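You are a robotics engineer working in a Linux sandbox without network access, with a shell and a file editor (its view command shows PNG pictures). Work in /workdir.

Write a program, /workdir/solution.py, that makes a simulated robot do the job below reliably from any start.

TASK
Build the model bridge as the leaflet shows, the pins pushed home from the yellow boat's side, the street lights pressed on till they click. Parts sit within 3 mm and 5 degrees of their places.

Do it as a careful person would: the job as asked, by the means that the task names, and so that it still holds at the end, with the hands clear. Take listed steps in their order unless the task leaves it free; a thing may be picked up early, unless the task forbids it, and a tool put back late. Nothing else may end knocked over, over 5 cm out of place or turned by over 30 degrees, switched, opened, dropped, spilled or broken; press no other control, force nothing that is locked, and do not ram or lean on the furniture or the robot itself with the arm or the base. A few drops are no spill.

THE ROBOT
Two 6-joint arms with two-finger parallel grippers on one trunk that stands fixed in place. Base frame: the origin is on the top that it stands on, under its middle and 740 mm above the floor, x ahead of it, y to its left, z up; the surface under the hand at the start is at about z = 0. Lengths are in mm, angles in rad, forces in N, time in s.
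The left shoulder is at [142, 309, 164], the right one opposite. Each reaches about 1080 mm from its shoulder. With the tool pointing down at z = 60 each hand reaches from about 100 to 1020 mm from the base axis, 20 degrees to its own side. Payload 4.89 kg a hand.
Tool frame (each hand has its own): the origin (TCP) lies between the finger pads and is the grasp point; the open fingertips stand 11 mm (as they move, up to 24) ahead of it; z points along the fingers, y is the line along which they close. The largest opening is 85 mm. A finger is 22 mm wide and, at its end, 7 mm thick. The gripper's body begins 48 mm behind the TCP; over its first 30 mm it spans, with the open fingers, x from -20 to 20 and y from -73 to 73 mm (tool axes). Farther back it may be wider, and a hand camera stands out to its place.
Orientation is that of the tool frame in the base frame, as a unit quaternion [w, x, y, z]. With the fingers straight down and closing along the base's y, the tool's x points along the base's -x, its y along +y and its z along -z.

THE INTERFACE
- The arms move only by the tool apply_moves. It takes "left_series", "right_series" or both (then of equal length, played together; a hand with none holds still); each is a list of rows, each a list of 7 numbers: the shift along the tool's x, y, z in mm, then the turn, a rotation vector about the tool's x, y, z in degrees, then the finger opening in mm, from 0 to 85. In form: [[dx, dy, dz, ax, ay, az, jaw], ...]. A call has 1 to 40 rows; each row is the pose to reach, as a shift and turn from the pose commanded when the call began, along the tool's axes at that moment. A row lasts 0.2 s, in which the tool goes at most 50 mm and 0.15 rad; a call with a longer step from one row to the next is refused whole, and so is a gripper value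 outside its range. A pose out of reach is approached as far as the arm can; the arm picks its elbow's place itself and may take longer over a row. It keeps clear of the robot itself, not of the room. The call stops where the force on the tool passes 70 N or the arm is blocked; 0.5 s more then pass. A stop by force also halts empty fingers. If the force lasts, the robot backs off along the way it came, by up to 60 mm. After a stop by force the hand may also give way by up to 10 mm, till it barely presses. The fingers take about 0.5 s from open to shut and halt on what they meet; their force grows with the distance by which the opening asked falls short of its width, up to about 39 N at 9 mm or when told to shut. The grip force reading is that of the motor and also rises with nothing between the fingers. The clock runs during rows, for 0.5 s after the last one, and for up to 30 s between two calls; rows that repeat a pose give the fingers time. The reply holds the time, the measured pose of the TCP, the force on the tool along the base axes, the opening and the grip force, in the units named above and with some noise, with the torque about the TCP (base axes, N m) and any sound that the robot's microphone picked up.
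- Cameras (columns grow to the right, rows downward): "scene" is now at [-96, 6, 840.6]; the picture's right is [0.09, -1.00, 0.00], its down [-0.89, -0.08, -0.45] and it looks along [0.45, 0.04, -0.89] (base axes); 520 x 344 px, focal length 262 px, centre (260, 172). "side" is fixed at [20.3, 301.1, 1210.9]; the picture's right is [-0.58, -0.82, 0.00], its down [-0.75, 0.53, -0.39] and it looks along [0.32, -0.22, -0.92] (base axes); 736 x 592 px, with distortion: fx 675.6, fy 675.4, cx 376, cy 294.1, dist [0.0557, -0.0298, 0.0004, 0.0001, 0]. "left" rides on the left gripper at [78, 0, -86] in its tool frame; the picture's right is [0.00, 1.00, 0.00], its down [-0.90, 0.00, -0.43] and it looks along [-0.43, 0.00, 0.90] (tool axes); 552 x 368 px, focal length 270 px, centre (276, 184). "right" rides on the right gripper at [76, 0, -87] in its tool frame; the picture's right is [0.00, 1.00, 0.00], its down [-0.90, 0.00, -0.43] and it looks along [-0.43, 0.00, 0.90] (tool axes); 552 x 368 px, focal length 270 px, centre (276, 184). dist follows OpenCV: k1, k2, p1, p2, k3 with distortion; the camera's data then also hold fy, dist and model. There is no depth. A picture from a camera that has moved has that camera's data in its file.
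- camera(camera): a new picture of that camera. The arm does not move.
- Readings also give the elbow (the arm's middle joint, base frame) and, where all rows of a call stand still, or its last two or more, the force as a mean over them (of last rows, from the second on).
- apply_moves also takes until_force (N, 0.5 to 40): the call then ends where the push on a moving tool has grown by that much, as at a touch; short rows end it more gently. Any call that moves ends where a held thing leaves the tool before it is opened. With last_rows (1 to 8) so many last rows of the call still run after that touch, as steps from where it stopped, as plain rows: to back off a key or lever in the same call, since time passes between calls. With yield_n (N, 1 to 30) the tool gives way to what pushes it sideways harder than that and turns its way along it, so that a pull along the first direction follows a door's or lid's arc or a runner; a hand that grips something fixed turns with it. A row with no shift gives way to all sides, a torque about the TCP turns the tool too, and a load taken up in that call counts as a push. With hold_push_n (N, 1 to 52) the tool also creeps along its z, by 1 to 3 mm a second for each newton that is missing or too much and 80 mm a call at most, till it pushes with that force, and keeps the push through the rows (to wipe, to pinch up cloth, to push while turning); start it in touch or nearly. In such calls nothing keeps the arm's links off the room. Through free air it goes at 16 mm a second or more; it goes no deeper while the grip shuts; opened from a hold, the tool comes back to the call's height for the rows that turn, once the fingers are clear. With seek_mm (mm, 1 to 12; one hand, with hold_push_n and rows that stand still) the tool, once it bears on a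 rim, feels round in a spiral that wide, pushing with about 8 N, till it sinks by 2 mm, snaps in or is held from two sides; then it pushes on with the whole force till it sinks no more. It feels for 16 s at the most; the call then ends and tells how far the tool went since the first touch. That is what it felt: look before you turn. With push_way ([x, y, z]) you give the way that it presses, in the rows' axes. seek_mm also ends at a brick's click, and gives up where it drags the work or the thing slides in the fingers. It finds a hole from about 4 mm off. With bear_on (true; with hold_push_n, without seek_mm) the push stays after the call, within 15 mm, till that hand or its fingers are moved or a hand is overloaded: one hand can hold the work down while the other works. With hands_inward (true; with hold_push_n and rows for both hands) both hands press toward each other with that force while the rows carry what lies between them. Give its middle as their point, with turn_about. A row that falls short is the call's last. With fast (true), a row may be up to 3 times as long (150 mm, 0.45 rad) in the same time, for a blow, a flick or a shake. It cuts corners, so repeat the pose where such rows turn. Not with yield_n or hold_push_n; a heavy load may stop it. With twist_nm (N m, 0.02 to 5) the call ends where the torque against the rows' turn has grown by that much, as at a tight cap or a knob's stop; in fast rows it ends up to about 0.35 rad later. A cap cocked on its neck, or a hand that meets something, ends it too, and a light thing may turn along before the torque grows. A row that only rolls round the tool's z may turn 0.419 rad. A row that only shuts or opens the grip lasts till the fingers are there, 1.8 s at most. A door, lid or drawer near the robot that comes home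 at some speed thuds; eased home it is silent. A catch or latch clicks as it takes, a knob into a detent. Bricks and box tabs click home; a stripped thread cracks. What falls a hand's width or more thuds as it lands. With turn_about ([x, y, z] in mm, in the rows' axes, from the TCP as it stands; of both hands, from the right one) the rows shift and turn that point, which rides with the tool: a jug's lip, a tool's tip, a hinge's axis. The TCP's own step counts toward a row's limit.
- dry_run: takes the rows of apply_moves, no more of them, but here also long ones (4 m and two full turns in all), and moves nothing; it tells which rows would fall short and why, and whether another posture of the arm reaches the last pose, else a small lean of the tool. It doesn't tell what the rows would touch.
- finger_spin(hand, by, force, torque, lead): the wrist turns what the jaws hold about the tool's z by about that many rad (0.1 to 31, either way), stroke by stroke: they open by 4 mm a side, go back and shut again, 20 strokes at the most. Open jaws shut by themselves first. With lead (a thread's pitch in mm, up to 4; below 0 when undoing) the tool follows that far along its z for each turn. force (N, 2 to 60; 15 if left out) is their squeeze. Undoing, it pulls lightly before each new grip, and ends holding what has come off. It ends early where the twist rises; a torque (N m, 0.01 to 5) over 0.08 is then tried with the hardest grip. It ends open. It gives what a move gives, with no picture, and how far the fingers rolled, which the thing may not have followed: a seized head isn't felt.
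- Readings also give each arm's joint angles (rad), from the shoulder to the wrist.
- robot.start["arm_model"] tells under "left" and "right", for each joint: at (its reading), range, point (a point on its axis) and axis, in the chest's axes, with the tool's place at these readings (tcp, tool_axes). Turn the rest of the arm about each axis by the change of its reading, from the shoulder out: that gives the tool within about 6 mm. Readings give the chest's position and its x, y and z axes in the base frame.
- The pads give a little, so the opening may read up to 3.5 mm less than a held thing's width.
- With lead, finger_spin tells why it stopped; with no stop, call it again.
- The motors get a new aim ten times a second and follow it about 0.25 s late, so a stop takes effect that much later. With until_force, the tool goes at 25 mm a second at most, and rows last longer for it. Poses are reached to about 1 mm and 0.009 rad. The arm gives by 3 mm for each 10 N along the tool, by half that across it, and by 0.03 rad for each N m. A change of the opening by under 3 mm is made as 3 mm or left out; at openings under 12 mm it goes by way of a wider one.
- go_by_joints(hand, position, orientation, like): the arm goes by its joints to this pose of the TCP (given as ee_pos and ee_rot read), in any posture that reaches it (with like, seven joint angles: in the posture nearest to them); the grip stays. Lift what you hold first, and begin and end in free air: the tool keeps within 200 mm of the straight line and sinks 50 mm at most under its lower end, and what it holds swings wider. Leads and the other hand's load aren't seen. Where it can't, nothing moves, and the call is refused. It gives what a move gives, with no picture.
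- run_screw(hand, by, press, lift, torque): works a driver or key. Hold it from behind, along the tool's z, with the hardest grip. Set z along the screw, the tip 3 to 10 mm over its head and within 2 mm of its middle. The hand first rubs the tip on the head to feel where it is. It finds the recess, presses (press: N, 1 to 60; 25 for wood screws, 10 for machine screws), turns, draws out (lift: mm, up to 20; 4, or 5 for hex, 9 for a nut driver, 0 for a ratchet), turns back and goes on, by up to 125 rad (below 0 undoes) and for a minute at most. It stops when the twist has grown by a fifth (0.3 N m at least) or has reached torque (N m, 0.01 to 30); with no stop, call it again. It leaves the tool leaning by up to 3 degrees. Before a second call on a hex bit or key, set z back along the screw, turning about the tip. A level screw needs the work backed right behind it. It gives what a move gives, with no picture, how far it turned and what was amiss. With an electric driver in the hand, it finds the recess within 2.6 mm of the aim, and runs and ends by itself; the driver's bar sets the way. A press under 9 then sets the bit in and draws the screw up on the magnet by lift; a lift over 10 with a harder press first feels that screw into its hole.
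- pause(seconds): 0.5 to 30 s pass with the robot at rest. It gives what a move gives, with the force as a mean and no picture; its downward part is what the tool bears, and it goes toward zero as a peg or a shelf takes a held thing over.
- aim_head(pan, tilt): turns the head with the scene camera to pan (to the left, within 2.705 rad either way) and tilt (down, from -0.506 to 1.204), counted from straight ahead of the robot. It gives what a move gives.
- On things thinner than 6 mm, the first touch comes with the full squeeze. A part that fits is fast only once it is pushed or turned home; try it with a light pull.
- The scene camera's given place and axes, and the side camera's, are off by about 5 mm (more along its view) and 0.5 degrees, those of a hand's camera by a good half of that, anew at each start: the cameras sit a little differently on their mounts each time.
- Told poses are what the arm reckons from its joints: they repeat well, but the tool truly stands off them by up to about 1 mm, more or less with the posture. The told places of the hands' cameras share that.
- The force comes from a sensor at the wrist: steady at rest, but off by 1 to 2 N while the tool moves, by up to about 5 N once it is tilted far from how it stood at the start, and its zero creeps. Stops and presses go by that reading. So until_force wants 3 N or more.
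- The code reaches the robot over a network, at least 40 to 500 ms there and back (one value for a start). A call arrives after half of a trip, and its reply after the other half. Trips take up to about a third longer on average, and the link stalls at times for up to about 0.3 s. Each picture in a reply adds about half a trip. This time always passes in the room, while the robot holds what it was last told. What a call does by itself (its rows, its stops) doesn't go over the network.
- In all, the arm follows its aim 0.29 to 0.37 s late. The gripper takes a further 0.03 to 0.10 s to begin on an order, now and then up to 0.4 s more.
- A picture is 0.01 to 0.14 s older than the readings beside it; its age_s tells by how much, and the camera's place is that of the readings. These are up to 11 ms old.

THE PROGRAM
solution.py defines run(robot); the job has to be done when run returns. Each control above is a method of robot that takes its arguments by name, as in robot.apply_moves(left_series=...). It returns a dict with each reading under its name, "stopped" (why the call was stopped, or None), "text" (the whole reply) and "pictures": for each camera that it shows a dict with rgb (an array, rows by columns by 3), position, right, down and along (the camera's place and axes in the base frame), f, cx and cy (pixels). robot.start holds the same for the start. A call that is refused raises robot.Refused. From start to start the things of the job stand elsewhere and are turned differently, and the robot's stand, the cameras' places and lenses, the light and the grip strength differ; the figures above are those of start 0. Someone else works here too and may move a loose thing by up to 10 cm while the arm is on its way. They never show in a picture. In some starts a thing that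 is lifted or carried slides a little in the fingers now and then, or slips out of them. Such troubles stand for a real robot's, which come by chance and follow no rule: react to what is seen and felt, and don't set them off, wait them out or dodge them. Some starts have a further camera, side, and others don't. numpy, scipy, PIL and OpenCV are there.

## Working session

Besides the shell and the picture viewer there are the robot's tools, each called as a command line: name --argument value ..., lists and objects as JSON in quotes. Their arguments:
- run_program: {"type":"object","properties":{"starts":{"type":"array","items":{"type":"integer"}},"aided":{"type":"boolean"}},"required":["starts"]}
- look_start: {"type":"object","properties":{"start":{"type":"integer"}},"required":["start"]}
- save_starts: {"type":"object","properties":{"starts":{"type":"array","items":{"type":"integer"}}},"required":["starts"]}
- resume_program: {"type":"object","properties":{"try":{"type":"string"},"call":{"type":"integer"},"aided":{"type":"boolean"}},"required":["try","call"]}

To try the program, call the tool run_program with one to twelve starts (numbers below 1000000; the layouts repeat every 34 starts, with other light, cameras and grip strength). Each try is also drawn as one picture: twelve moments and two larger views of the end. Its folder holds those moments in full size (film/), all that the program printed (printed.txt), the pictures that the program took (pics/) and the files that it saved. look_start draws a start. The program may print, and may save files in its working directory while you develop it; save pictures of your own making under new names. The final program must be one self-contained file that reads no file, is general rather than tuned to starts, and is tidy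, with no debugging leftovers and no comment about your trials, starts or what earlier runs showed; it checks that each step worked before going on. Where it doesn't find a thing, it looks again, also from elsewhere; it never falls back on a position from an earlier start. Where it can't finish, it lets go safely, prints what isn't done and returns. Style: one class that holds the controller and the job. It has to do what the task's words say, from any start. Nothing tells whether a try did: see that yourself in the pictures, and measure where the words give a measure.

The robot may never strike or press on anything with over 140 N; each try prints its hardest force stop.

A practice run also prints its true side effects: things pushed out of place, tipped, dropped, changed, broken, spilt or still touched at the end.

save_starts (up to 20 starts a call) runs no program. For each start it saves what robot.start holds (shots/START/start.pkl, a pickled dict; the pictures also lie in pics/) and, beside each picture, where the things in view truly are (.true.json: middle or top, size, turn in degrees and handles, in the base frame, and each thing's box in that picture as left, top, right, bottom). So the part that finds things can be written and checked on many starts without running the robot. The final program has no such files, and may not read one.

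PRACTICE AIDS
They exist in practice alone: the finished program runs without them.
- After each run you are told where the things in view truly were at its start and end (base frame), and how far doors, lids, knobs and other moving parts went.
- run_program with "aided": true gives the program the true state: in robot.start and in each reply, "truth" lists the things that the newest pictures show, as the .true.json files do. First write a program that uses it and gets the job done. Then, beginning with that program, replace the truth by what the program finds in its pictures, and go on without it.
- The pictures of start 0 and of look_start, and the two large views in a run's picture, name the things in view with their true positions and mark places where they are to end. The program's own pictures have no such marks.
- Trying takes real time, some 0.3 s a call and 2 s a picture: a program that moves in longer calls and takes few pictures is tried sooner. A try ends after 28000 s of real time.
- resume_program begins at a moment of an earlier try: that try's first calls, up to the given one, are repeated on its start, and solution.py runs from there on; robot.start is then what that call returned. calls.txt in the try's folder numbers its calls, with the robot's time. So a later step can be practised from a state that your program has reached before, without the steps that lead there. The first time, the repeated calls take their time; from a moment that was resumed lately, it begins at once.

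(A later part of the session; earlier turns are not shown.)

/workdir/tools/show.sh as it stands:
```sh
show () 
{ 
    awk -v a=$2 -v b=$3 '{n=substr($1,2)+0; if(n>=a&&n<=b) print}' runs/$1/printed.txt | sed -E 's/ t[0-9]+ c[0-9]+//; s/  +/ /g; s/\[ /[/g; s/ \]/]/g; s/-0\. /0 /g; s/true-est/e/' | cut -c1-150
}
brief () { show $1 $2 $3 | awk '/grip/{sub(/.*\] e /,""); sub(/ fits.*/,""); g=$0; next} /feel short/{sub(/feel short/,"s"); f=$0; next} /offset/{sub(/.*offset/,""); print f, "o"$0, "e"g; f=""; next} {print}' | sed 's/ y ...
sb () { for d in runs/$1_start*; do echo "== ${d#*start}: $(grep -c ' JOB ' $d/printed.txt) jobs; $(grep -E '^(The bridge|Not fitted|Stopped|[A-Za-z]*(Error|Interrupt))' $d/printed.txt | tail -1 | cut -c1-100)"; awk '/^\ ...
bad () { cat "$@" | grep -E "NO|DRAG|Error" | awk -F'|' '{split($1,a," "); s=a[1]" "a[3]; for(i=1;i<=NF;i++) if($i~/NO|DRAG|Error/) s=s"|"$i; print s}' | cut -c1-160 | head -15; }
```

```bash
cd /workdir && cat src/b_shapes.py
```

```text
# ----------------------------------------------------------------------------------------- the kit

PLATE_TOP = 16.0
SIDES = (-1, 1)


def plate_shape():
    """Its edges are those of its print, drawn with the darker side on their left."""
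    top, rim, end = PLATE_TOP, 73.0, 218.0
    bank = np.array([(rim, 104.7), (0, 113.5), (-rim, 100.5)])
    meadow = np.array([(-36, end), (-rim, end), (-rim, 113.6), (0, 126.7), (rim, 117.9), (rim, end), (36, end)])
    hull = [(-56.9, -17.5), (-56.9, -48.9), (-70.6, -30.6), (-70.6, 34.9), (-56.9, 48.8), (-56.9, 22.2)]
    cabin = [(-56.9, 22.2), (-46.8, 22.2), (-46.8, -17.5), (-56.9, -17.5)]
    paths = [bank, -bank, meadow, -meadow, hull, cabin, [-bank[2], bank[0]], [bank[2], (-rim, 45)],
             [(-rim, -45), -bank[0]]]
    pieces = [("ground", box((-75, 75), (-220, 220), (0, top - 0.5))),
              ("print", prism([*bank, *-bank], 2, (top - 0.5, top))),
              ("yellow", prism(hull, 2, (top - 0.5, top))), ("white", prism(cabin, 2, (top - 0.5, top)))]
    for b in SIDES:
        pieces += [("print", prism(b * meadow, 2, (top - 0.5, top))),
                   ("grey", box((-31, 31), (b * 212.7, b * 218), (top, top + 3)))]
        for a in SIDES:
            pieces.append(("grey", box((a * 25.8, a * 32), (b * 125, b * 213), (top, top + 6))))
            pieces += [("", turned(2, (top, 4), (top + high, 4)) + (a * x, b * y, 0))
                       for x, y, high in ((16, 95, 13), (57, 172, 10))]
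    shape = make_shape(pieces, [mark for path in paths for mark in stroke(path, 2, top)], spacing=4.0)
    shape.edges = shape.edges[(shape.edges[:, 6:9] == shape.edges[:, 9:12]).all(1)]
    return shape


def pier_shape():
    pieces = [("grey", box((-47, 47), (-16, 16), (0, 26))), ("", turned(2, (26, 4), (36, 4), (38, 2.8)))]
    cheek = np.array([(34.2, 26), (47, 26), (47, 48), (36.2, 48), (34.2, 44)])
    pieces += [("grey", prism(cheek * (side, 1), 1, (-16, 16))) for side in SIDES]
    holes = [mark for side in SIDES for mark in stroke(circle(4.5, side * 16), 2, 26, closed=True)]
    return make_shape(pieces, holes, bevel=0.2)


def dashes(middles, length, height, slope=0.0):
    """The outlines of a road's centre line."""
    marks = [np.array([(x, y, height + slope * y) for x, y in np.add(bar((0, -length / 2), (0, length / 2), 2.6), (0, at))])
             for at in middles]
    return [(a, b, unit(Z - slope * Y)) for mark in marks for a, b in zip(mark, np.roll(mark, 1, axis=0))]


def deck_shape():
    holes = [mark for side in SIDES for mark in stroke(circle(5, 0, side * 95), 2, 18, closed=True)]
    return make_shape([("black", box((-25, 25), (-111, 111), (0, 18)))], holes + dashes(range(-64, 65, 32), 18.4, 18))


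def truss_shape():
    spans = [((-124, 124), (6, 26)), ((-78, 78), (0, 6)), ((-88, 88), (73, 82))]
    pieces, holes = [], []
    for s in SIDES:
        spans += [((s * 112, s * 124), (0, 6)), ((s * 7.5, s * 60.5), (82, 88)), ((s * 75.5, s * 88), (82, 88))]
        joints = np.array([(118, 22), (80, 76), (40, 22), (0, 76)]) * (s, 1)
        pieces += [("red", prism(bar(a, b, 8), 0, (-4, 4))) for a, b in zip(joints, joints[1:])]
        holes += [mark for y in (-46, 0, 46) for mark in stroke(circle(5, y, 15), 0, s * 4, s, closed=True)]
    return make_shape(pieces + [("red", box((-4, 4), ys, zs)) for ys, zs in spans], holes, spacing=4.0)


def pin_shape():
    return make_shape([("yellow", turned(0, (-20, 9), (0, 9))), ("", turned(0, (0, 4), (70, 4), (73, 2.5)))],
                      stroke(circle(4.1), 0, 0, closed=True), spacing=2.0, bevel=0.33)


def brace_shape():
    feet = [("white", box(xs, (-7, 7), (0, 5))) for xs in ((-45, -34.5), (-24.8, 24.8), (34.5, 45))]
    return make_shape(feet + [("white", box((-45, 45), (-7, 7), (5, 18)))], spacing=2.5)


def ramp_shape():
    return make_shape([("black", prism([(-50, 0), (50, 0), (50, 3), (-50, 44)], 0, (-25, 25)))],
                      dashes((-29.7, 0, 29.7), 17, 23.5, -0.41), bevel=0.2)


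def light_shape():
    pieces = [("green", (0, 10.45), (15.5, 10.45), (22.3, 4.8)), ("green", (22.3, 3.35), (69, 3.35)),
              ("", (69, 6.35), (80.7, 7.05)), ("green", (80.7, 9.55), (88, 2))]
    return make_shape([(colour, turned(2, *rings)) for colour, *rings in pieces], spacing=2.0)


def leaflet_shape():
    return make_shape([("paper", prism([(0, 2), (3, 0), (151, 257), (148, 259)], 1, (-209, 209))),
                       ("paper", box((3, 196), (-209, 209), (0, 2))),
                       ("paper", prism([(60, 2), (196, 2), (120, 200)], 1, (-130, 130)))], spacing=12.0)


def rack_shape():
    blocks = [("", box(xs, (side * 49, side * 71), (0, 28))) for side in SIDES
              for xs in ((-45, -29), (-19, 19), (29, 45))]
    return make_shape(blocks + [("", box((side * 12, side * 36), (-71, 71), (0, 7.5))) for side in SIDES], spacing=5.0)


def cradle_shape():
    lands = [("", box((-28, 28), ys, (9, 15))) for ys in ((-65, -51), (-41, -5), (5, 41), (51, 65))]
    return make_shape(lands + [("", box((-28, 28), (-65, 65), (0, 9)))])


def flat_pattern(xs, ys, z, step, coloured):
    """Probes on a level area: +1 where it should show a thing's colour and -1 where not."""
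    return np.array([[x, y, z, *Z, 1 if coloured(x, y) else -1] for x, y, _ in lattice(xs, ys, step).reshape(-1, 3)])


def fingertip(gap):
    """How far the fingertips stand ahead of the TCP at an opening."""
    return np.sqrt(57.5 ** 2 - (gap / 2 - 5.6) ** 2) - 33.1


@lru_cache(maxsize=None)
def gripper_shape(gap):
    half, tip = gap / 2, fingertip(gap)
    knuckle = np.array([57 + 0.085 * gap, -64 - 0.27 * gap])
    pieces = [("", prism([(-22, -48), (22, -48), (42, -83), (38, -105), (-38, -105), (-42, -83)], 0, (-13, 13))),
              ("", turned(2, (-160, 38), (-100, 38))), ("", box((-58, -30), (-17, 17), (-122, -83)))]
    for side in SIDES:
        flip = np.array([side, 1])
        joint, heel = np.array([half + 7.5, tip - 44.5]), np.array([half + 24, tip - 50])
        pieces += [("pad", box((-11, 11), (side * half, side * (half + 7)), (tip - 37.5, tip))),
                   ("", box((-7.5, 7.5), (side * (half + 7), side * (half + 13.5)), (tip - 38, tip - 6))),
                   ("", box((-13.5, 13.5), (side * (half + 1.5), side * (half + 15)), (tip - 52, tip - 37.5))),
                   ("", prism(bar(joint * flip, np.array([13.2, -80]) * flip, 12), 0, (-18.5, 18.5))),
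                   ("", prism(bar(joint * flip, heel * flip, 13), 0, (-7, 7))),
                   ("", prism(np.vstack([circle(7.5, *end * flip, 8) for end in (heel, knuckle)]), 0, (-11, 11)))]
    return make_shape(pieces, spacing=6.0)


def pad_edges():
    """Samples of the edges of the wide open finger pads, in the tool's frame."""
    lines = np.array([((-10.8, 42.7, -26), (-10.8, 42.7, 9)), ((-9, 42.7, 11.15), (9, 42.7, 11.15)),
                      ((10.8, 44.3, -25), (10.8, 44.3, 9)), ((10.8, 49.55, -25), (10.8, 49.55, -2))])
    return np.array([[*point, *unit(b - a), 0] for side in SIDES for a, b in lines * (1, side, 1)
                     for point in np.linspace(a, b, 10)])


@lru_cache(maxsize=None)
def hand_points(gap):
    """Points all over the gripper and its camera, in the tool's frame."""
    camera = make_shape([("", box((66, 104), (-17, 17), (-120, -80))), ("", box((35, 70), (-12, 12), (-135, -105)))],
                        spacing=6.0)
    shapes = gripper_shape(gap), camera
    tips = np.vstack([corners for colour, corners in shapes[0].pieces if colour == "pad"])
    rest = np.vstack([part[:, :3] for shape in shapes for part in (shape.corners, shape.edges, shape.skin)])
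    return np.vstack([tips, thinned(rest[rest[:, 2] > -30], 5), thinned(rest[rest[:, 2] <= -30], 11)])


def make_kind(name, shape, colour, rests=((0, 0, 0),), falls=(), mark=None, probes=None, **more):
    """A kind of thing. Its rests, each (turn about x, turn about y, height), are the ways it is laid out.
    Its falls, each (turn about x, turn about y), are other ways in which it can lie on the table."""
    if probes is None:
        probes = np.insert(np.random.default_rng(0).permutation(shape.skin[shape.colours == colour])[:240], 6, 1, axis=1)
    focus = (probes[:, :3].min(0) + probes[:, :3].max(0)) / 2

    def lying(rx, ry, height=0):
        turn = pose(rx=rx, ry=ry)
        return pose(*-carry(turn, focus)[:2], height - carry(turn, shape.corners)[:, 2].min()) @ turn

    return Record(**{"name": name, "shape": shape, "colour": colour, "probes": probes, "focus": focus,
                     "mark": mark, "marks": shape.skin[shape.colours == str(mark), :3],
                     "rests": [lying(*rest) for rest in rests], "falls": [lying(*fall) for fall in falls],
                     "upright": lying(*rests[0][:2]), "twins": [pose(), pose(rz=180)], "lookalikes": [0], "axis": None,
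                     "way": -Z, "slant": 0.0, "enough": 3.0, "proud": 2.3, "feelers": (X, Y), **more})


def make_grasps(width, sites, tilts, reaches, flip_cost=0.0):
    """Tool poses in a part's frame. The fingers come down on a site, given as (cost, pose), close along its y
    and reach so far below it. Earlier reaches are liked better. Unless flipped, the camera is toward -x."""
    grasps = []
    for (rank, site), tilt, (order, reach), flip in itertools.product(sites, tilts, enumerate(reaches), (0, 180)):
        depth = (reach - 11 * abs(np.sin(np.radians(tilt)))) / np.cos(np.radians(tilt))
        frame = site @ pose(ry=180 - tilt) @ pose(z=depth - fingertip(width), rz=flip)
        grasps.append(Record(frame=frame, width=width, cost=rank + 0.7 * order + flip_cost * bool(flip)))
    return grasps


def clears_part(shape, grasp):
    """Whether the hand, shut or open, touches the part only with its pads."""
    return all(distance_to(shape, carry(grasp.frame, hand_points(grasp.width + wider))).min() > least
               for wider, least in ((0, -1), (9, 1), (16, 1)))


def make_scenery():
    foot = flat_pattern((-21, 190), (-231, 232), 0, 14, lambda x, y: x > 0 and abs(y) < 209)
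    grooves = flat_pattern((-24, 25), (-60, 61), 13, 4, lambda x, y: abs((y + 23) % 46 - 23) < 5)
    grooves[:, 6] -= grooves[:, 6].mean()
    return [make_kind("plate", plate_shape(), "print", mark="yellow", lookalikes=(0, 180)),
            make_kind("leaflet", leaflet_shape(), "paper", probes=foot),
            make_kind("cradle", cradle_shape(), "shade", probes=grooves), make_kind("rack", rack_shape(), "")]


def make_kit():
    """The kinds of parts in the leaflet's order, with their places on the plate. A part goes in along its
    way, and meets the others over the last mm of it, its lead; it enters farther out by its slant. If it
    sticks before it is near enough, it is tried a little aside along its feelers. In the end it may stand
    proud by so much. Round parts have an axis. The last grasps of each kind serve to set it up after a fall."""
    tilts, steep, slanting = (0, -15, 15, -30, 30, -45, 45, -55, 55), (0, -15, 15, -30, 30), (0, -45, 45)
    round_about = [pose(rz=turn) for turn in range(0, 360, 30)]
    struts = [pose(0, 20 * a, 49, rx=36.5 * a) @ pose(ry=90 * b) for a in SIDES for b in SIDES]
    pier = make_kind(
        "pier", pier_shape(), "grey", falls=[(0, 90), (90, 0), (180, 0)], lead=13,
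        places=[pose(0, y, 16) for y in (-95, 95)],
        grasps=make_grasps(32, [(abs(x) / 15, pose(x, 0, 15)) for x in (0, -14, 14, -28, 28)], tilts, (10, 3))
        + make_grasps(13, [(4, pose(x, 0, 40, rz=90)) for x in (-40.6, 40.6)], tilts, (11,))
        + make_grasps(32, [(abs(x) / 15, pose(x, 0, 13, rx=180)) for x in (0, -28, 28)], slanting, (10,))
        + make_grasps(26, [(0, pose(19 * a, 0, 13, rx=90 * b)) for a in SIDES for b in SIDES], (0,), (5,)))
    deck = make_kind(
        "deck", deck_shape(), "black", falls=[(90, 0), (180, 0)], lead=11, places=[pose(0, 0, 42)], feelers=(Y, X),
        grasps=make_grasps(50, [(abs(y) / 15, pose(0, y, 10, rz=90)) for y in (0, -20, 20)], tilts, (7, 3))
        + make_grasps(50, [(0, pose(0, 0, 8, rx=180, rz=90))], slanting, (7,)))
    truss = make_kind(
        "truss", truss_shape(), "red", [(0, 0, 8)], falls=[(0, 0), (0, 90)], lead=24, slant=0.7,
        places=[pose(x, 0, 36) for x in (29.6, -29.6)],
        grasps=make_grasps(8, [(abs(y) / 20, pose(0, y, 78, rz=90)) for y in (0, -25, 25)], tilts, (12,))
        + [grasp for tilt, x in ((0, 0), (-45, -13), (45, 13), (-55, -19), (55, 19))
           for grasp in make_grasps(8, [(3, strut @ pose(x)) for strut in struts], (tilt,), (2.6,))])
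    pin = make_kind(
        "pin", pin_shape(), "yellow", [(0, 4.1, 0), (0, 0, 4.1)], lead=73, way=X, axis=X, enough=2.0, proud=1.7,
        twins=[pose()], lookalikes=range(0, 360, 5), places=[pose(-33.6, y, 51) for y in (-46, 0, 46)], feelers=(Z, Y),
        grasps=make_grasps(18, [(0, pose(-15))], (20, 30, 40), (7.2,), flip_cost=1.5)
        + make_grasps(18, [(1, pose(-15))], (11,), (7.2,), flip_cost=2.5)
        + make_grasps(18, [(0, pose(-10))], steep + (-45, -55), (7.2,))
        + make_grasps(8, [(3, pose(x)) for x in (16, 32, 48)], (0, -30), (3.3,))
        + make_grasps(18, [(7, pose(-12, rx=15 * side)) for side in SIDES], (0, -30, 30, -50, 50), (4.2, 2.8)))
    brace = make_kind(
        "brace", brace_shape(), "white", falls=[(0, 90), (90, 0), (180, 0)], lead=10,
        places=[pose(0, y, 114) for y in (-68, 0, 68)], enough=2.5,
        grasps=make_grasps(14, [(abs(x) / 12, pose(x, 0, 10)) for x in (0, -8, 8, -30, 30)], tilts, (7, 3))
        + make_grasps(14, [(abs(x) / 30, pose(x, 0, 8, rx=180)) for x in (0, -25, 25)], slanting, (7,))
        + make_grasps(18, [(abs(x) / 30, pose(x, 0, 9, rx=90 * s)) for x in (0, -12, 12) for s in SIDES], slanting, (5,)))
    ramp = make_kind(
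        "ramp", ramp_shape(), "black", falls=[(90, 0), (0, 90), (0, -90), (202.3, 0)], lead=6, twins=[pose()],
        places=[pose(rz=turn) @ pose(0, 161.3, 16) for turn in (0, 180)], enough=2.0,
        grasps=make_grasps(50, [(abs(y + 12) / 12, pose(0, y, min(19, 17 - y / 4), rz=90)) for y in (-12, -2, -32, 18)],
                           tilts, (9,))
        + make_grasps(50, [(0, pose(0, -14, 13, rx=-202.3) @ pose(rz=90))], (0, -56, 56), (9,))
        + make_grasps(31, [(0, pose(0, -12, 15.6, ry=90 * s) @ pose(rz=-90)) for s in SIDES], (0, 45), (7,)))
    light = make_kind(
        "street light", light_shape(), "green", falls=[(0, 90.8)], lead=10, axis=Z, twins=round_about,
        places=[pose(x, y, 16) for x in (-57, 57) for y in (-172, 172)],
        grasps=make_grasps(21, [(0, turn @ pose(3, 0, 11)) for turn in round_about], (35, 45, 55), (8.3,))
        + make_grasps(21, [(1, pose(0.3, 0, 11))], (45,), (8.3,))
        + make_grasps(21, [(0, pose(0, 0, 8, ry=-90))], steep, (8,)))
    kit = [pier, deck, truss, pin, brace, ramp, light]
    for kind in kit:
        kind.grasps = [grasp for grasp in kind.grasps if clears_part(kind.shape, grasp)]
    return kit


def way_in(kind, place, side=1):
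    """The poses by which a part nears its place. A ramp barely fits between the trusses, so it slides in with
    one corner first, eases that truss aside, and then turns straight."""
    if kind.name != "ramp":
        return np.array([pose(*-kind.way * (kind.lead + 12)) @ place])
    side = -side * np.sign(place[0, 0])
    return np.array([place @ pose(side * (25 - aside), out - 50, 10, rz=-side * turn) @ pose(-25 * side, 50)
                     for aside, out, turn in ((3.5, 21, 8), (3.5, 9, 8), (0.3, 9, 8), (0, 9, 0), (0, 0.7, 0))])


def levelled(kind, frame):
    """A pose in which a round part is turned about its own axis as it is in its rests."""
    if kind.axis is None:
        return frame
    return max((frame @ twist([0, 0, 0, *kind.axis * turn]) for turn in np.radians(range(360))),
               key=lambda rolled: rolled[2, 2] - rolled[2, 0])
```

```bash
cd /workdir && cat src/f_job.py
```

```text
    # ------------------------------------------------------------------------------------ planning

    def free_places(self, kind):
        taken = [part.place[:3, 3] for part in self.parts if part.kind is kind and part.place is not None]
        return [place for place in kind.places if all(np.linalg.norm(place[:3, 3] - spot) > 10 for spot in taken)]

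    def misfit(self, kind, frame, place):
        """How a part in some pose lies to a place: how far short of it, whether partly in, and whether home."""
        frame = inverse(self.plate.pose) @ frame
        place = min((place @ twin for twin in kind.twins), key=lambda twin: angle_of(inverse(twin) @ frame))
        offset = carry(place, kind.shape.middle) - carry(frame, kind.shape.middle)
        short, aside, turn = offset @ kind.way, np.linalg.norm(np.cross(offset, kind.way)), turn_of(inverse(place) @ frame)
        turn = np.degrees(np.linalg.norm(turn if kind.axis is None else np.cross(turn, kind.axis)))
        return Record(place=place, short=short, entered=aside < 5 and -6 < short < kind.lead - 2 and turn < 12,
                      home=aside < 2.6 and -6 < short < kind.proud and turn < 4)

    def lodged(self, part):
        """How a loose part lies to the free place that it has partly gone into; or None."""
        fits = (self.misfit(part.kind, part.pose, place) for place in self.free_places(part.kind))
        return next((fit for fit in fits if fit.entered), None)

    @staticmethod
    def strain(hand, tools):
        """How awkward tool poses are for an arm."""
        lean = np.degrees(np.arccos(np.clip(-tools[:, 2, 2], -1, 1)))
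        stretch = np.maximum(np.linalg.norm(tools[:, :3, 3] - shoulder(hand), axis=1) - 550, 0)
        strain = (lean / 30) ** 2 + stretch / 250 + (posture(hand, tools)[:, 5] / 3.5) ** 4
        return np.where((lean < 80) & np.isfinite(strain), strain, np.inf)

    def hand_room(self, hand, part, tool, width, clear):
        """The room that the hand has to take or leave a part at a tool pose, and to carry it between there and
        a pose that is clear of it; and the best opening."""
        closed = self.room(hand, np.array([tool, *line(tool, clear, 15)]), width, apart_from=[part]).min()
        best = -np.inf, width
        for opening in (width + 16, width + 9):
            if closed > 0 and best[0] < min(closed, 5):
                tools = np.array([tool @ pose(z=-back) for back in (0, 15, 30, HOVER, 75)])
                best = max(best, (min(closed, self.room(hand, tools, opening, apart_from=[part]).min()), opening))
        return best

    def plan(self, parts, goals, approaches=None):
        """The easiest transfer of one of these parts to one of these goals, or None. Each goal is reached from
        its approach, or else from above."""
        kind, holder = parts[0].kind, parts[0].hand
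        if len(goals) == 0:
            return None
        grasps = [Record(frame=parts[0].grasp, width=parts[0].width, cost=0)] if holder else kind.grasps
        frames = np.array([grasp.frame for grasp in grasps])
        approaches = pose(z=LIFT) @ goals if approaches is None else approaches
        goals, approaches = ([frame @ twin for frame in group for twin in kind.twins] for group in (goals, approaches))
        ends = np.array([goal @ frames for goal in goals])
        costs = np.zeros((2, len(parts), *ends.shape[:2])) + [grasp.cost for grasp in grasps]
        for side, hand in enumerate(HANDS):
            costs[side] += self.strain(hand, ends.reshape(-1, 4, 4)).reshape(ends.shape[:2])
            for index, part in enumerate(parts):
                starts = part.pose @ frames
                costs[side, index] += np.linalg.norm((ends - starts)[..., 3], axis=2) / 400
                costs[side, index] += (0 if hand == holder else np.inf) if holder else self.strain(hand, starts)
                for failed_hand, tool in part.failed:
                    for tools in (starts, ends):
                        alike = np.abs((tools - tool) * (1, 1, 1, 0.01)).max(axis=(-1, -2)) < 0.2
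                        costs[side, index] += 6 * alike * (failed_hand == hand)
        rooms, best = {}, None

        def room(hand, part, tool, width, clear):
            key = hand, width, *np.rint(tool[:3] * (20, 20, 20, 1)).ravel()
            if key not in rooms:
                rooms[key] = self.hand_room(hand, part, tool, width, clear)
            return rooms[key]

        for side, index, goal, grasp in zip(*np.unravel_index(np.argsort(costs, axis=None), costs.shape)):
            cost, hand, part, width = costs[side, index, goal, grasp], HANDS[side], parts[index], grasps[grasp].width
            if cost >= (best.cost if best else np.inf):
                break
            start = part.pose @ frames[grasp]
            take = (30, width) if holder else room(hand, part, start, width, pose(*way_up(start)) @ start)
            leave = room(hand, part, ends[goal, grasp], width, approaches[goal] @ frames[grasp]) if take[0] > 1 else take
            cost += sum(0.5 * max(0, 8 - space) for space, _ in (take, leave))
            if leave[0] > 1 and (best is None or cost < best.cost):
                best = Record(cost=cost, hand=hand, part=part, grasp=frames[grasp], width=width, goal=goals[goal],
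                              opening=take[1], release=leave[1], room=min(take[0], leave[0]), place=None, lodged=False,
                              pull=None)
        return best

    def plan_fitting(self, parts):
        """A transfer that fits one of these parts, or None. One that is partly in is finished first."""
        kind, plate = parts[0].kind, self.plate.pose
        begun = [part for part in parts if self.lodged(part)][:1]
        places = [self.lodged(begun[0]).place] if begun else self.free_places(kind)
        job = self.plan(begun or parts, plate @ places, plate @ [way_in(kind, place)[0] for place in places])
        if job:
            job.place, job.lodged = places[0] if begun else inverse(plate) @ job.goal, bool(begun)
        return job

    def free_spots(self, part):
        """A few spots on the table, in easy reach, with the most space for setting a part down."""
        spots = lattice((130, 620), np.add(self.table[1], (110, -110)), 20, 5).reshape(-1, 3)
        space = np.min([distance_to(thing.shape, carry(inverse(thing.pose), spots)) for thing in self.known([part])]
                       + [np.linalg.norm((spots - shoulder(hand))[:, :2], axis=1) - 200 for hand in HANDS]
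                       + [np.linalg.norm(spots, axis=1) - 140], axis=0)
        merit = np.minimum(space, part.shape.radius + 55) - 0.03 * np.linalg.norm(spots - part.pose[:3, 3], axis=1)
        for _ in range(3):
            spot = spots[merit.argmax()]
            merit[np.linalg.norm(spots - spot, axis=1) < 120] = -np.inf
            yield pose(*spot[:2])

    def resting_places(self, part, rest):
        outline = thinned(np.vstack([part.shape.corners, part.shape.edges[:, :3], part.shape.skin[:, :3]]), 8)
        frames = [spot @ pose(rz=turn) @ rest for spot in self.free_spots(part)
                  for turn in range(0, 360 // len(part.kind.twins) if rest[2, 2] > 0.9 else 360, 45)]
        return [frame for frame in frames if all(
            distance_to(thing.shape, carry(inverse(thing.pose) @ frame, outline)).min() > 10 for thing in self.known([part]))]

    def plan_detour(self, part, rest, plan_onward):
        """A transfer of a part to a free spot, chosen so that the job after it is easy; or None."""
        start, onward = part.pose, []
        places = self.resting_places(part, rest)
        if self.plan([part], places) is None:
            return None
        for part.pose in places:
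            job = plan_onward()
            onward += [(job.cost, part.pose)] if job else []
        part.pose = start
        for slack in (1.5, np.inf):
            job = self.plan([part], [frame for cost, frame in onward if cost < min(cost for cost, _ in onward) + slack])
            if job:
                return job
        return None

    def plan_step(self, part):
        """A transfer that fits a part or stands it on a free spot, or None."""
        return self.plan_fitting([part]) or self.plan([part], self.resting_places(part, part.kind.upright))

    def plan_clearing(self, part):
        """A transfer that takes away a loose part which is in the way of another, or None."""
        others = sorted((other for other in self.loose() if other is not part),
                        key=lambda other: -np.linalg.norm((other.pose - part.pose)[:3, 3]))
        poses = [other.pose for other in others]
        plans = [lambda: self.plan_fitting([part])]
        plans += [lambda rest=rest: self.plan([part], self.resting_places(part, rest))
                  for rest in [part.kind.upright] + part.kind.falls]
        for other in others:
            other.pose = None
        wanted, in_the_way = next((plan for plan in plans if plan()), None), []
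        for other, frame in zip(others, poses):
            other.pose = frame
            if wanted and not wanted():
                other.pose = None
                in_the_way.append(other)
        for other, frame in zip(others, poses):
            other.pose = frame
        for other in in_the_way:
            onward = wanted if len(in_the_way) == 1 else lambda: Record(cost=0)
            job = self.plan_detour(other, other.kind.upright, onward)
            if job:
                return job
        return None

    def plan_turning(self, part):
        """A transfer that lays a part on a free spot, turned at random; or None."""
        rests = [part.kind.upright] + part.kind.falls
        places = self.chance.permutation([place for rest in rests for place in self.resting_places(part, rest)])
        return next(filter(None, (self.plan([part], places[first::6]) for first in range(6))), None)

    def plan_dragging(self, part):
        """A job in which the shut fingertips draw a part into the open by its top; or None."""
        skin = carry(part.pose, part.shape.skin[:, :3])
        tops = skin[skin[:, 2] > skin[:, 2].max() - 1.5]
        top = tops[np.linalg.norm(tops - skin.mean(0), axis=1).argmin()]
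        tools = [pose(*top, ry=180, rz=turn) @ pose(z=-fingertip(0)) for turn in range(0, 360, 15)]

        def space(pull):
            return min(distance_to(thing.shape, carry(inverse(thing.pose), skin + pull + 3 * Z)).min()
                       for thing in self.known([part]))

        pulls = [carry(pose(rz=turn), length * X) for length in (30, 70, 130) for turn in range(0, 360, 15)]
        pulls = [pull for pull in pulls if self.on_table(top + pull, 90)
                 and all(space(share * pull) > min(space(0) - 2, 0) for share in np.linspace(0.1, 1, 10))]
        for pull in sorted(pulls, key=lambda pull: 0.1 * np.linalg.norm(pull) - min(space(pull), 30))[:5]:
            for hand, tool in sorted(itertools.product(HANDS, tools), key=lambda way: self.strain(way[0], way[1][None])):
                if self.room(hand, np.array([tool, *line(tool, pose(*pull) @ tool, 10)]), 0, apart_from=[part]).min() > 2:
                    return Record(hand=hand, part=part, tool=tool, pull=pull, opening=20, release=20)
        return None

    def next_job(self, parts):
        """A transfer that fits one of these parts, or else a job that makes this possible; or None."""
        job = self.plan_fitting(parts)
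        if job is None or job.room < 2 and not job.lodged:
            detours = [self.plan_detour(part, part.kind.upright, lambda: self.plan_fitting([part])) for part in parts]
            job = min((detour for detour in detours if detour and (job is None or detour.room > 3)),
                      key=lambda detour: detour.cost, default=job)
        for part in parts:
            for fall in part.kind.falls if part.pose[2, 2] < 0.9 else ():
                job = job or self.plan_detour(part, fall, lambda: self.plan_step(part))
        for plan, part in itertools.product((self.plan_clearing, self.plan_turning, self.plan_dragging), parts):
            job = job or plan(part)
        return job

    # -------------------------------------------------------------------------------------- skills

    def pick(self, job):
        """Takes hold of a part; tells whether all was still as it had been planned for."""
        hand, part = job.hand, job.part
        self.use(hand)
        for above in (150, 0):
            self.travel(hand, part.pose @ job.grasp @ pose(z=-HOVER), above, job.opening)
            view = self.look(hand)
            before, round_part = part.pose, part.kind.axis is Z and part.pose[2, 2] > 0.9
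            part.pose = self.refine(part, before, [view], (*ON_TABLE[:5], 0 if round_part else 0.2))
            gone = self.gone([view])
            if gone or np.linalg.norm((part.pose - before)[:3, 3]) > 5:
                self.find_again([part, *gone])
                return False
        tool = part.pose @ job.grasp
        self.settle(hand, tool @ pose(z=-HOVER + 10))
        if not self.slide(hand, tool, step=5.0, until_force=7):
            raise RuntimeError(f"the fingers met something on their way to the {part.kind.name}")
        self.settle(hand, tool)
        tool = self.tool(hand)
        self.set_jaw(hand, 0)
        if not -3.6 < self.gap(hand) - job.width < 2.5:
            raise RuntimeError(f"the fingers did not get hold of the {part.kind.name}")
        error = inverse(part.pose @ job.grasp) @ tool
        part.hand, part.width = hand, job.width
        part.grasp = job.grasp @ twist([error[0, 3], 0, error[2, 3], 0, turn_of(error)[1], 0])
        return True

    def feel_in(self, hand, goal, way):
        """Moves gently to a goal until the tool is there or stuck. A touch may be a mere graze or a bevel, so each
        one is followed by a slow, short push, and the tool gives way to the side that this push urges it to."""
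        def short():
            return (goal - self.tool(hand))[:3, 3] @ way

        def resistance():
            return (unloaded - self.force(hand)) @ way

        unloaded = self.force(hand)
        push, most = (2.5, 10) if way[2] < -0.5 else (4.5, 3.5)
        for _ in range(6):
            self.slide(hand, pose(*1.3 * way) @ goal, step=3.0, until_force=4)
            touch = short()
            if touch < 1:
                break
            self.shift(hand, min(push, touch + 1.3) * way, step=1.0, rest=2)
            for _ in range(4):
                urge = self.force(hand) - unloaded + resistance() * way
                if resistance() < 2 or np.linalg.norm(urge) < 0.9:
                    break
                goal = pose(*0.5 * unit(urge)) @ goal
                self.shift(hand, 0.5 * unit(urge), rest=2)
            if touch - short() < 1 and resistance() > 2 or resistance() > most:
                break

    def push_home(self, hand, way, unloaded):
        """Pushes a held pin on, a little at a time, until its head bears on the truss."""
        for _ in range(8):
            if (unloaded - self.force(hand)) @ way < 3:
                self.shift(hand, 0.8 * way, rest=2)

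    def press_on(self, hand):
        """Presses a held part down until it clicks."""
        for force in (28, 42):
            if not self.held(hand).clicked:
                self.send(hand, [self.aim[hand]] * 8, hold_push_n=force, push_way=(-self.aim[hand][2, :3]).tolist())

    def let_go(self, hand, opening):
        """Eases off any push, opens the fingers and draws them back."""
        push = self.force(hand)[2]
        if push > 4:
            self.shift(hand, Z * push * (0.15 + 0.15 * self.aim[hand][2, 2] ** 2))
        part = self.held(hand)
        if part:
            part.hand, part.pose = None, self.tool(hand) @ inverse(part.grasp)
        self.set_jaw(hand, opening)
        self.slide(hand, self.tool(hand) @ pose(z=-HOVER - 15), step=15.0, rest=2)

    def measure(self, job):
        """Looks at a held part and at the bridge; gives the plate's pose and how far the part is off its place."""
        view = self.look(job.hand)
        if self.reach_into_bridge(job.part) < 40:
            self.measure_grip(job.part, view)
        self.follow_bridge([view])
        if self.plate_lost:
            raise RuntimeError("the base plate was not where it had been")
        bridge = self.refine(self.plate, self.plate.pose, [view], (1, 1, 0.15, 0, 0, 0.005), [(3, 2)])
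        middle = job.part.shape.middle
        return bridge, carry(inverse(bridge) @ self.pose_in(view, job.part), middle) - carry(job.place, middle)

    def bring(self, job):
        """Carries a held part to where it enters its place."""
        hand, part = job.hand, job.part
        self.travel(hand, self.plate.pose @ way_in(part.kind, job.place)[0] @ part.grasp)
        bridge, offset = self.measure(job)
        for side in (1, -1, 1, -1):
            tools = bridge @ way_in(part.kind, job.place, side) @ part.grasp
            if len(tools) == 1 or np.linalg.norm(offset[:2]) < 2.5:
                return bridge, offset
            if self.room(hand, tools, job.width, apart_from=[part]).min() < -2:
                break
            self.settle(hand, tools[0])
            for tool in tools[1:]:
                if not self.slide(hand, tool, step=3.0, until_force=4):
                    break
            bridge, offset = self.measure(job)
        raise RuntimeError(f"the {part.kind.name} did not go between the trusses")

    def seat(self, job):
        """Feels a held part into its place and lets it go; tells whether it went all the way. One that keeps
        stopping a little short is let go as well, since it may have slid in the fingers unseen."""
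        hand, part, kind, place = job.hand, job.part, job.part.kind, job.place
        entry = kind.slant * unit(place[:3, 3] * (1, 1, 0)) / kind.lead - kind.way

        def tool_at(short, aside=0 * Z):
            return bridge @ pose(*entry * short + aside) @ place @ part.grasp

        bridge, offset = self.measure(job) if job.lodged else self.bring(job)
        deepest, tries, unloaded = np.inf, 0, self.force(hand)
        leeway = 0 if job.lodged else min(kind.lead / 3, 8)
        while (short := -offset @ kind.way) > kind.enough + leeway * (tries > 2) or job.lodged and deepest == np.inf:
            way, stuck = bridge[:3, :3] @ kind.way, short > deepest - 3
            tries += stuck
            cramped = self.room(hand, line(tool_at(short), tool_at(0), 15), job.width, apart_from=[part]).min() < -1.5
            if cramped or tries == len(FEELERS):
                raise RuntimeError(f"the {kind.name} " + ("slid in the fingers" if cramped else "did not go in"))
            aside = FEELERS[tries] @ kind.feelers
            if stuck:
                self.shift(hand, way * (0.3 * np.clip(self.force(hand) @ way, -30, 0) - 4), step=4.0)
            self.settle(hand, tool_at(min(short + 4 * stuck, kind.lead + 4), aside))
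            deepest = min(deepest, short, kind.lead - 7 * (way[2] > -0.5))
            self.feel_in(hand, tool_at(58 if short > 62 else 0, aside), way)
            bridge, offset = self.measure(job)
        if kind.name == "pin":
            self.push_home(hand, bridge[:3, :3] @ kind.way, unloaded)
        if kind.name == "street light":
            self.press_on(hand)
        self.let_go(hand, job.release)
        if kind.name == "street light" and not part.clicked:
            raise RuntimeError("the street light did not click")
        part.place = place
        return short <= kind.enough

    def set_down(self, job):
        hand, part = job.hand, job.part
        self.travel(hand, pose(z=25) @ job.goal @ part.grasp)
        planned = part.grasp
        self.measure_grip(part, self.look(hand))
        if self.room(hand, (job.goal @ part.grasp)[None], job.width, apart_from=[part])[0] < -8:
            part.grasp = planned
        self.settle(hand, pose(z=10) @ job.goal @ part.grasp)
        self.feel_in(hand, job.goal @ part.grasp, -Z)
        self.let_go(hand, job.release)
        part.pose = pose(*(part.pose - job.goal)[:2, 3]) @ job.goal

    def drag(self, job):
        hand, part = job.hand, job.part
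        self.use(hand)
        self.travel(hand, pose(z=HOVER) @ job.tool, opening=job.opening)
        self.set_jaw(hand, 0)
        if self.slide(hand, pose(z=-6) @ job.tool, step=3.0, until_force=4):
            raise RuntimeError(f"the fingers did not meet the {part.kind.name}")
        start = self.aim[hand]
        self.send(hand, [start] * 6 + [*line(start, pose(*job.pull) @ start, 4)], hold_push_n=6)
        self.shift(hand, HOVER * Z)
        self.set_jaw(hand, job.opening)
        part.pose, part.fallen = pose(*job.pull) @ part.pose, True
        self.find_again([part])

    def sits_right(self, part, views):
        """Whether the pictures show a part in its place, rather than short of it."""
        spreads = (1, 1, 1, 0.02, 0.02, 0.01) if len(views) > 1 else (1, 1, 0.2, 0.006, 0.006, 0.01)
        found = []
        for short in (0, 3, 6, 9):
            frame = pose(*self.plate.pose[:3, :3] @ part.kind.way * -short) @ part.pose
            frame = self.refine(part, frame, views, spreads, [(5, 3), (3, 2)])
            found.append((self.edge_share(part, frame, views) - 0.02 * bool(short), frame))
        score, frame = max(found, key=lambda result: result[0])
        return self.misfit(part.kind, frame, part.place).home and score > 0.37

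    def inspect(self, parts, views):
        """Checks fitted parts, in doubt from several sides. One that is out of place counts as loose again."""
        self.move_bridge(self.plate.pose)
        self.follow_bridge(views)
        closer = []
        for part in parts:
            if part.place is not None and not self.sits_right(part, views) and not self.sits_right(part, closer):
                closer = self.look_round(carry(part.pose, part.kind.focus))
                self.follow_bridge(closer)
                if not self.sits_right(part, closer):
                    part.fallen = True
                    self.find_again([part], closer)

    def take_stock(self):
        """Counts loose parts as fitted that were found to be in their places."""
        for part in self.loose():
            fit = self.lodged(part)
            part.clicked &= fit is not None
            if fit and fit.home and (part.clicked or part.kind.name != "street light"):
                part.place, part.pose = fit.place, self.plate.pose @ fit.place
            elif fit and part.kind.name == "pin" and fit.short < 60:
                part.pose = self.plate.pose @ pose(*-part.kind.way * max(fit.short, 0)) @ fit.place

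    # ------------------------------------------------------------------------------------- the job

    def get_ready(self):
        for hand in HANDS:
            self.shift(hand, max(0, 360 - self.tool(hand)[2, 3]) * Z)
        views = self.survey()
        for hand in HANDS:
            self.learn_wood([view for view in views if view.hand == hand])
        self.find_table(views)
        self.plate.pose = self.search(self.plate, views)[1]
        if self.plate.pose is None:
            views += self.survey(turn=40)
            self.plate.pose = self.search(self.plate, views)[1]
        if self.plate.pose is None:
            raise RuntimeError("the base plate was not found")
        self.calibrate(views)
        self.locate(views)
        if self.missing():
            self.look_everywhere(views)

    def transfer(self, job):
        if not self.pick(job):
            return
        if not job.lodged:
            self.lift_clear(job.part)
        if job.place is None:
            self.set_down(job)
        else:
            self.inspect([job.part], [self.look(job.hand)] if self.seat(job) else [])

    def reach_into_bridge(self, part):
        """How far a held pin has to be drawn back to be clear of the holes; zero for other parts."""
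        x, y, z = carry(inverse(self.plate.pose) @ self.tool(part.hand) @ inverse(part.grasp), part.kind.lead * X)
        return x + 46 if part.kind.name == "pin" and abs(x) < 46 and abs(y) < 125 and abs(z - 51) < 15 else 0.0

    def lift_clear(self, part):
        if self.reach_into_bridge(part):
            self.shift(part.hand, -self.plate.pose[:3, 0] * self.reach_into_bridge(part), step=8.0)
        self.shift(part.hand, way_up(self.tool(part.hand)), step=12.0)

    def draw_back(self, part):
        self.slide(part.hand, self.tool(part.hand) @ pose(z=-20), step=5.0, until_force=8)

    def put_aside(self, part):
        """Sets a held part down on a free spot, as gently as the way in which it is held allows."""
        plans = (self.plan([part], self.resting_places(part, pose(z=drop) @ rest))
                 for drop in (0, 4, 12, 30) for rest in [part.kind.upright] + part.kind.falls)
        job = next(filter(None, plans), None)
        if job:
            part.failed.append((job.hand, job.goal @ job.grasp))
            self.set_down(job)
            part.failed.pop()

    def recover(self, job):
        """After a setback, leaves the hand empty and clear and the part at a known place."""
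        hand, part = job.hand, job.part
        part.failed.append((hand, self.tool(hand)))
        for step in [self.lift_clear, self.put_aside] + [self.draw_back, self.put_aside] * 3:
            with suppress(RuntimeError):
                if part.hand:
                    step(part)
        if self.jaw[hand] == 0:
            with suppress(RuntimeError):
                self.let_go(hand, min(job.opening, job.release))
        if part.place is None and part.pose is not None:
            part.fallen = True
            self.find_again([part])

    def work_on(self, kind):
        """Takes one step toward fitting the parts of a kind."""
        parts = [part for part in self.loose() if part.kind is kind]
        fallen = [part for part in parts if part.fallen]
        job = fallen and self.next_job(fallen) or len(parts) > len(fallen) and self.next_job(parts)
        if not job:
            for part in parts:
                part.pose = None
            self.look_everywhere()
            raise RuntimeError(f"no {kind.name} was found that can be fitted")
        try:
            (self.transfer if job.pull is None else self.drag)(job)
        except RuntimeError as setback:
            print(f"Setback: {setback}.")
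            self.setbacks += 1
            self.recover(job)

    def check_bridge(self):
        """Looks the whole bridge over. The pins lock the piers, the deck and the trusses, and so vouch for them."""
        views = [view for y in (-110, 110) for view in self.look_round(carry(self.plate.pose, (-20, y, 20)), 2)]
        self.inspect([part for part in self.parts
                      if part.place is not None and part.kind.name not in ("pier", "deck", "truss")], views)

    def unfinished(self):
        return [kind for kind in self.kit if self.free_places(kind)]

    def fit_everything(self):
        for _ in range(70):
            if self.setbacks > 14 or not self.unfinished():
                break
            try:
                if self.plate_lost:
                    self.find_plate()
                kind = self.unfinished()[0]
                self.work_on(kind)
                self.take_stock()
                if not self.unfinished() or kind.name == "pin" and not self.free_places(kind):
                    self.check_bridge()
                    self.take_stock()
            except RuntimeError as setback:
                print(f"Setback: {setback}.")
                self.setbacks += 4

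    def build(self):
        try:
            self.get_ready()
            self.fit_everything()
        except RuntimeError as setback:
            print(f"Stopped: {setback}.")
        for hand in HANDS:
            with suppress(RuntimeError):
                self.park(hand)
        left = [f"{len(self.free_places(kind))} x {kind.name}" for kind in self.unfinished()]
        print("Not fitted: " + ", ".join(left) + "." if left else "The bridge is built.")


def run(robot):
    BridgeBuilder(robot).build()
```

```bash
cd /workdir && source tools/show.sh; show 030_start117 246 330 | head -70
```

```text
[246] JOB pin right from [172.1 -362.2 8.9][0. 4.1 -68.2] to table[617.1 -462.9 8.9][0. 4.1 45.] grasp [-37.3 5.5 20.5][157.4 -47.7 17.1] room 8.0
[261] FIND AGAIN [('pin', array([173. , -363. , 8.9]))]
[270] search pin 0.54 [161.6 -389.1 8.9][0. 4.1 -52.6]
[271] JOB None
[321] search pin 0.55 [161.6 -389.1 8.9][0 4.1 -55.2]
[322] JOB None
```

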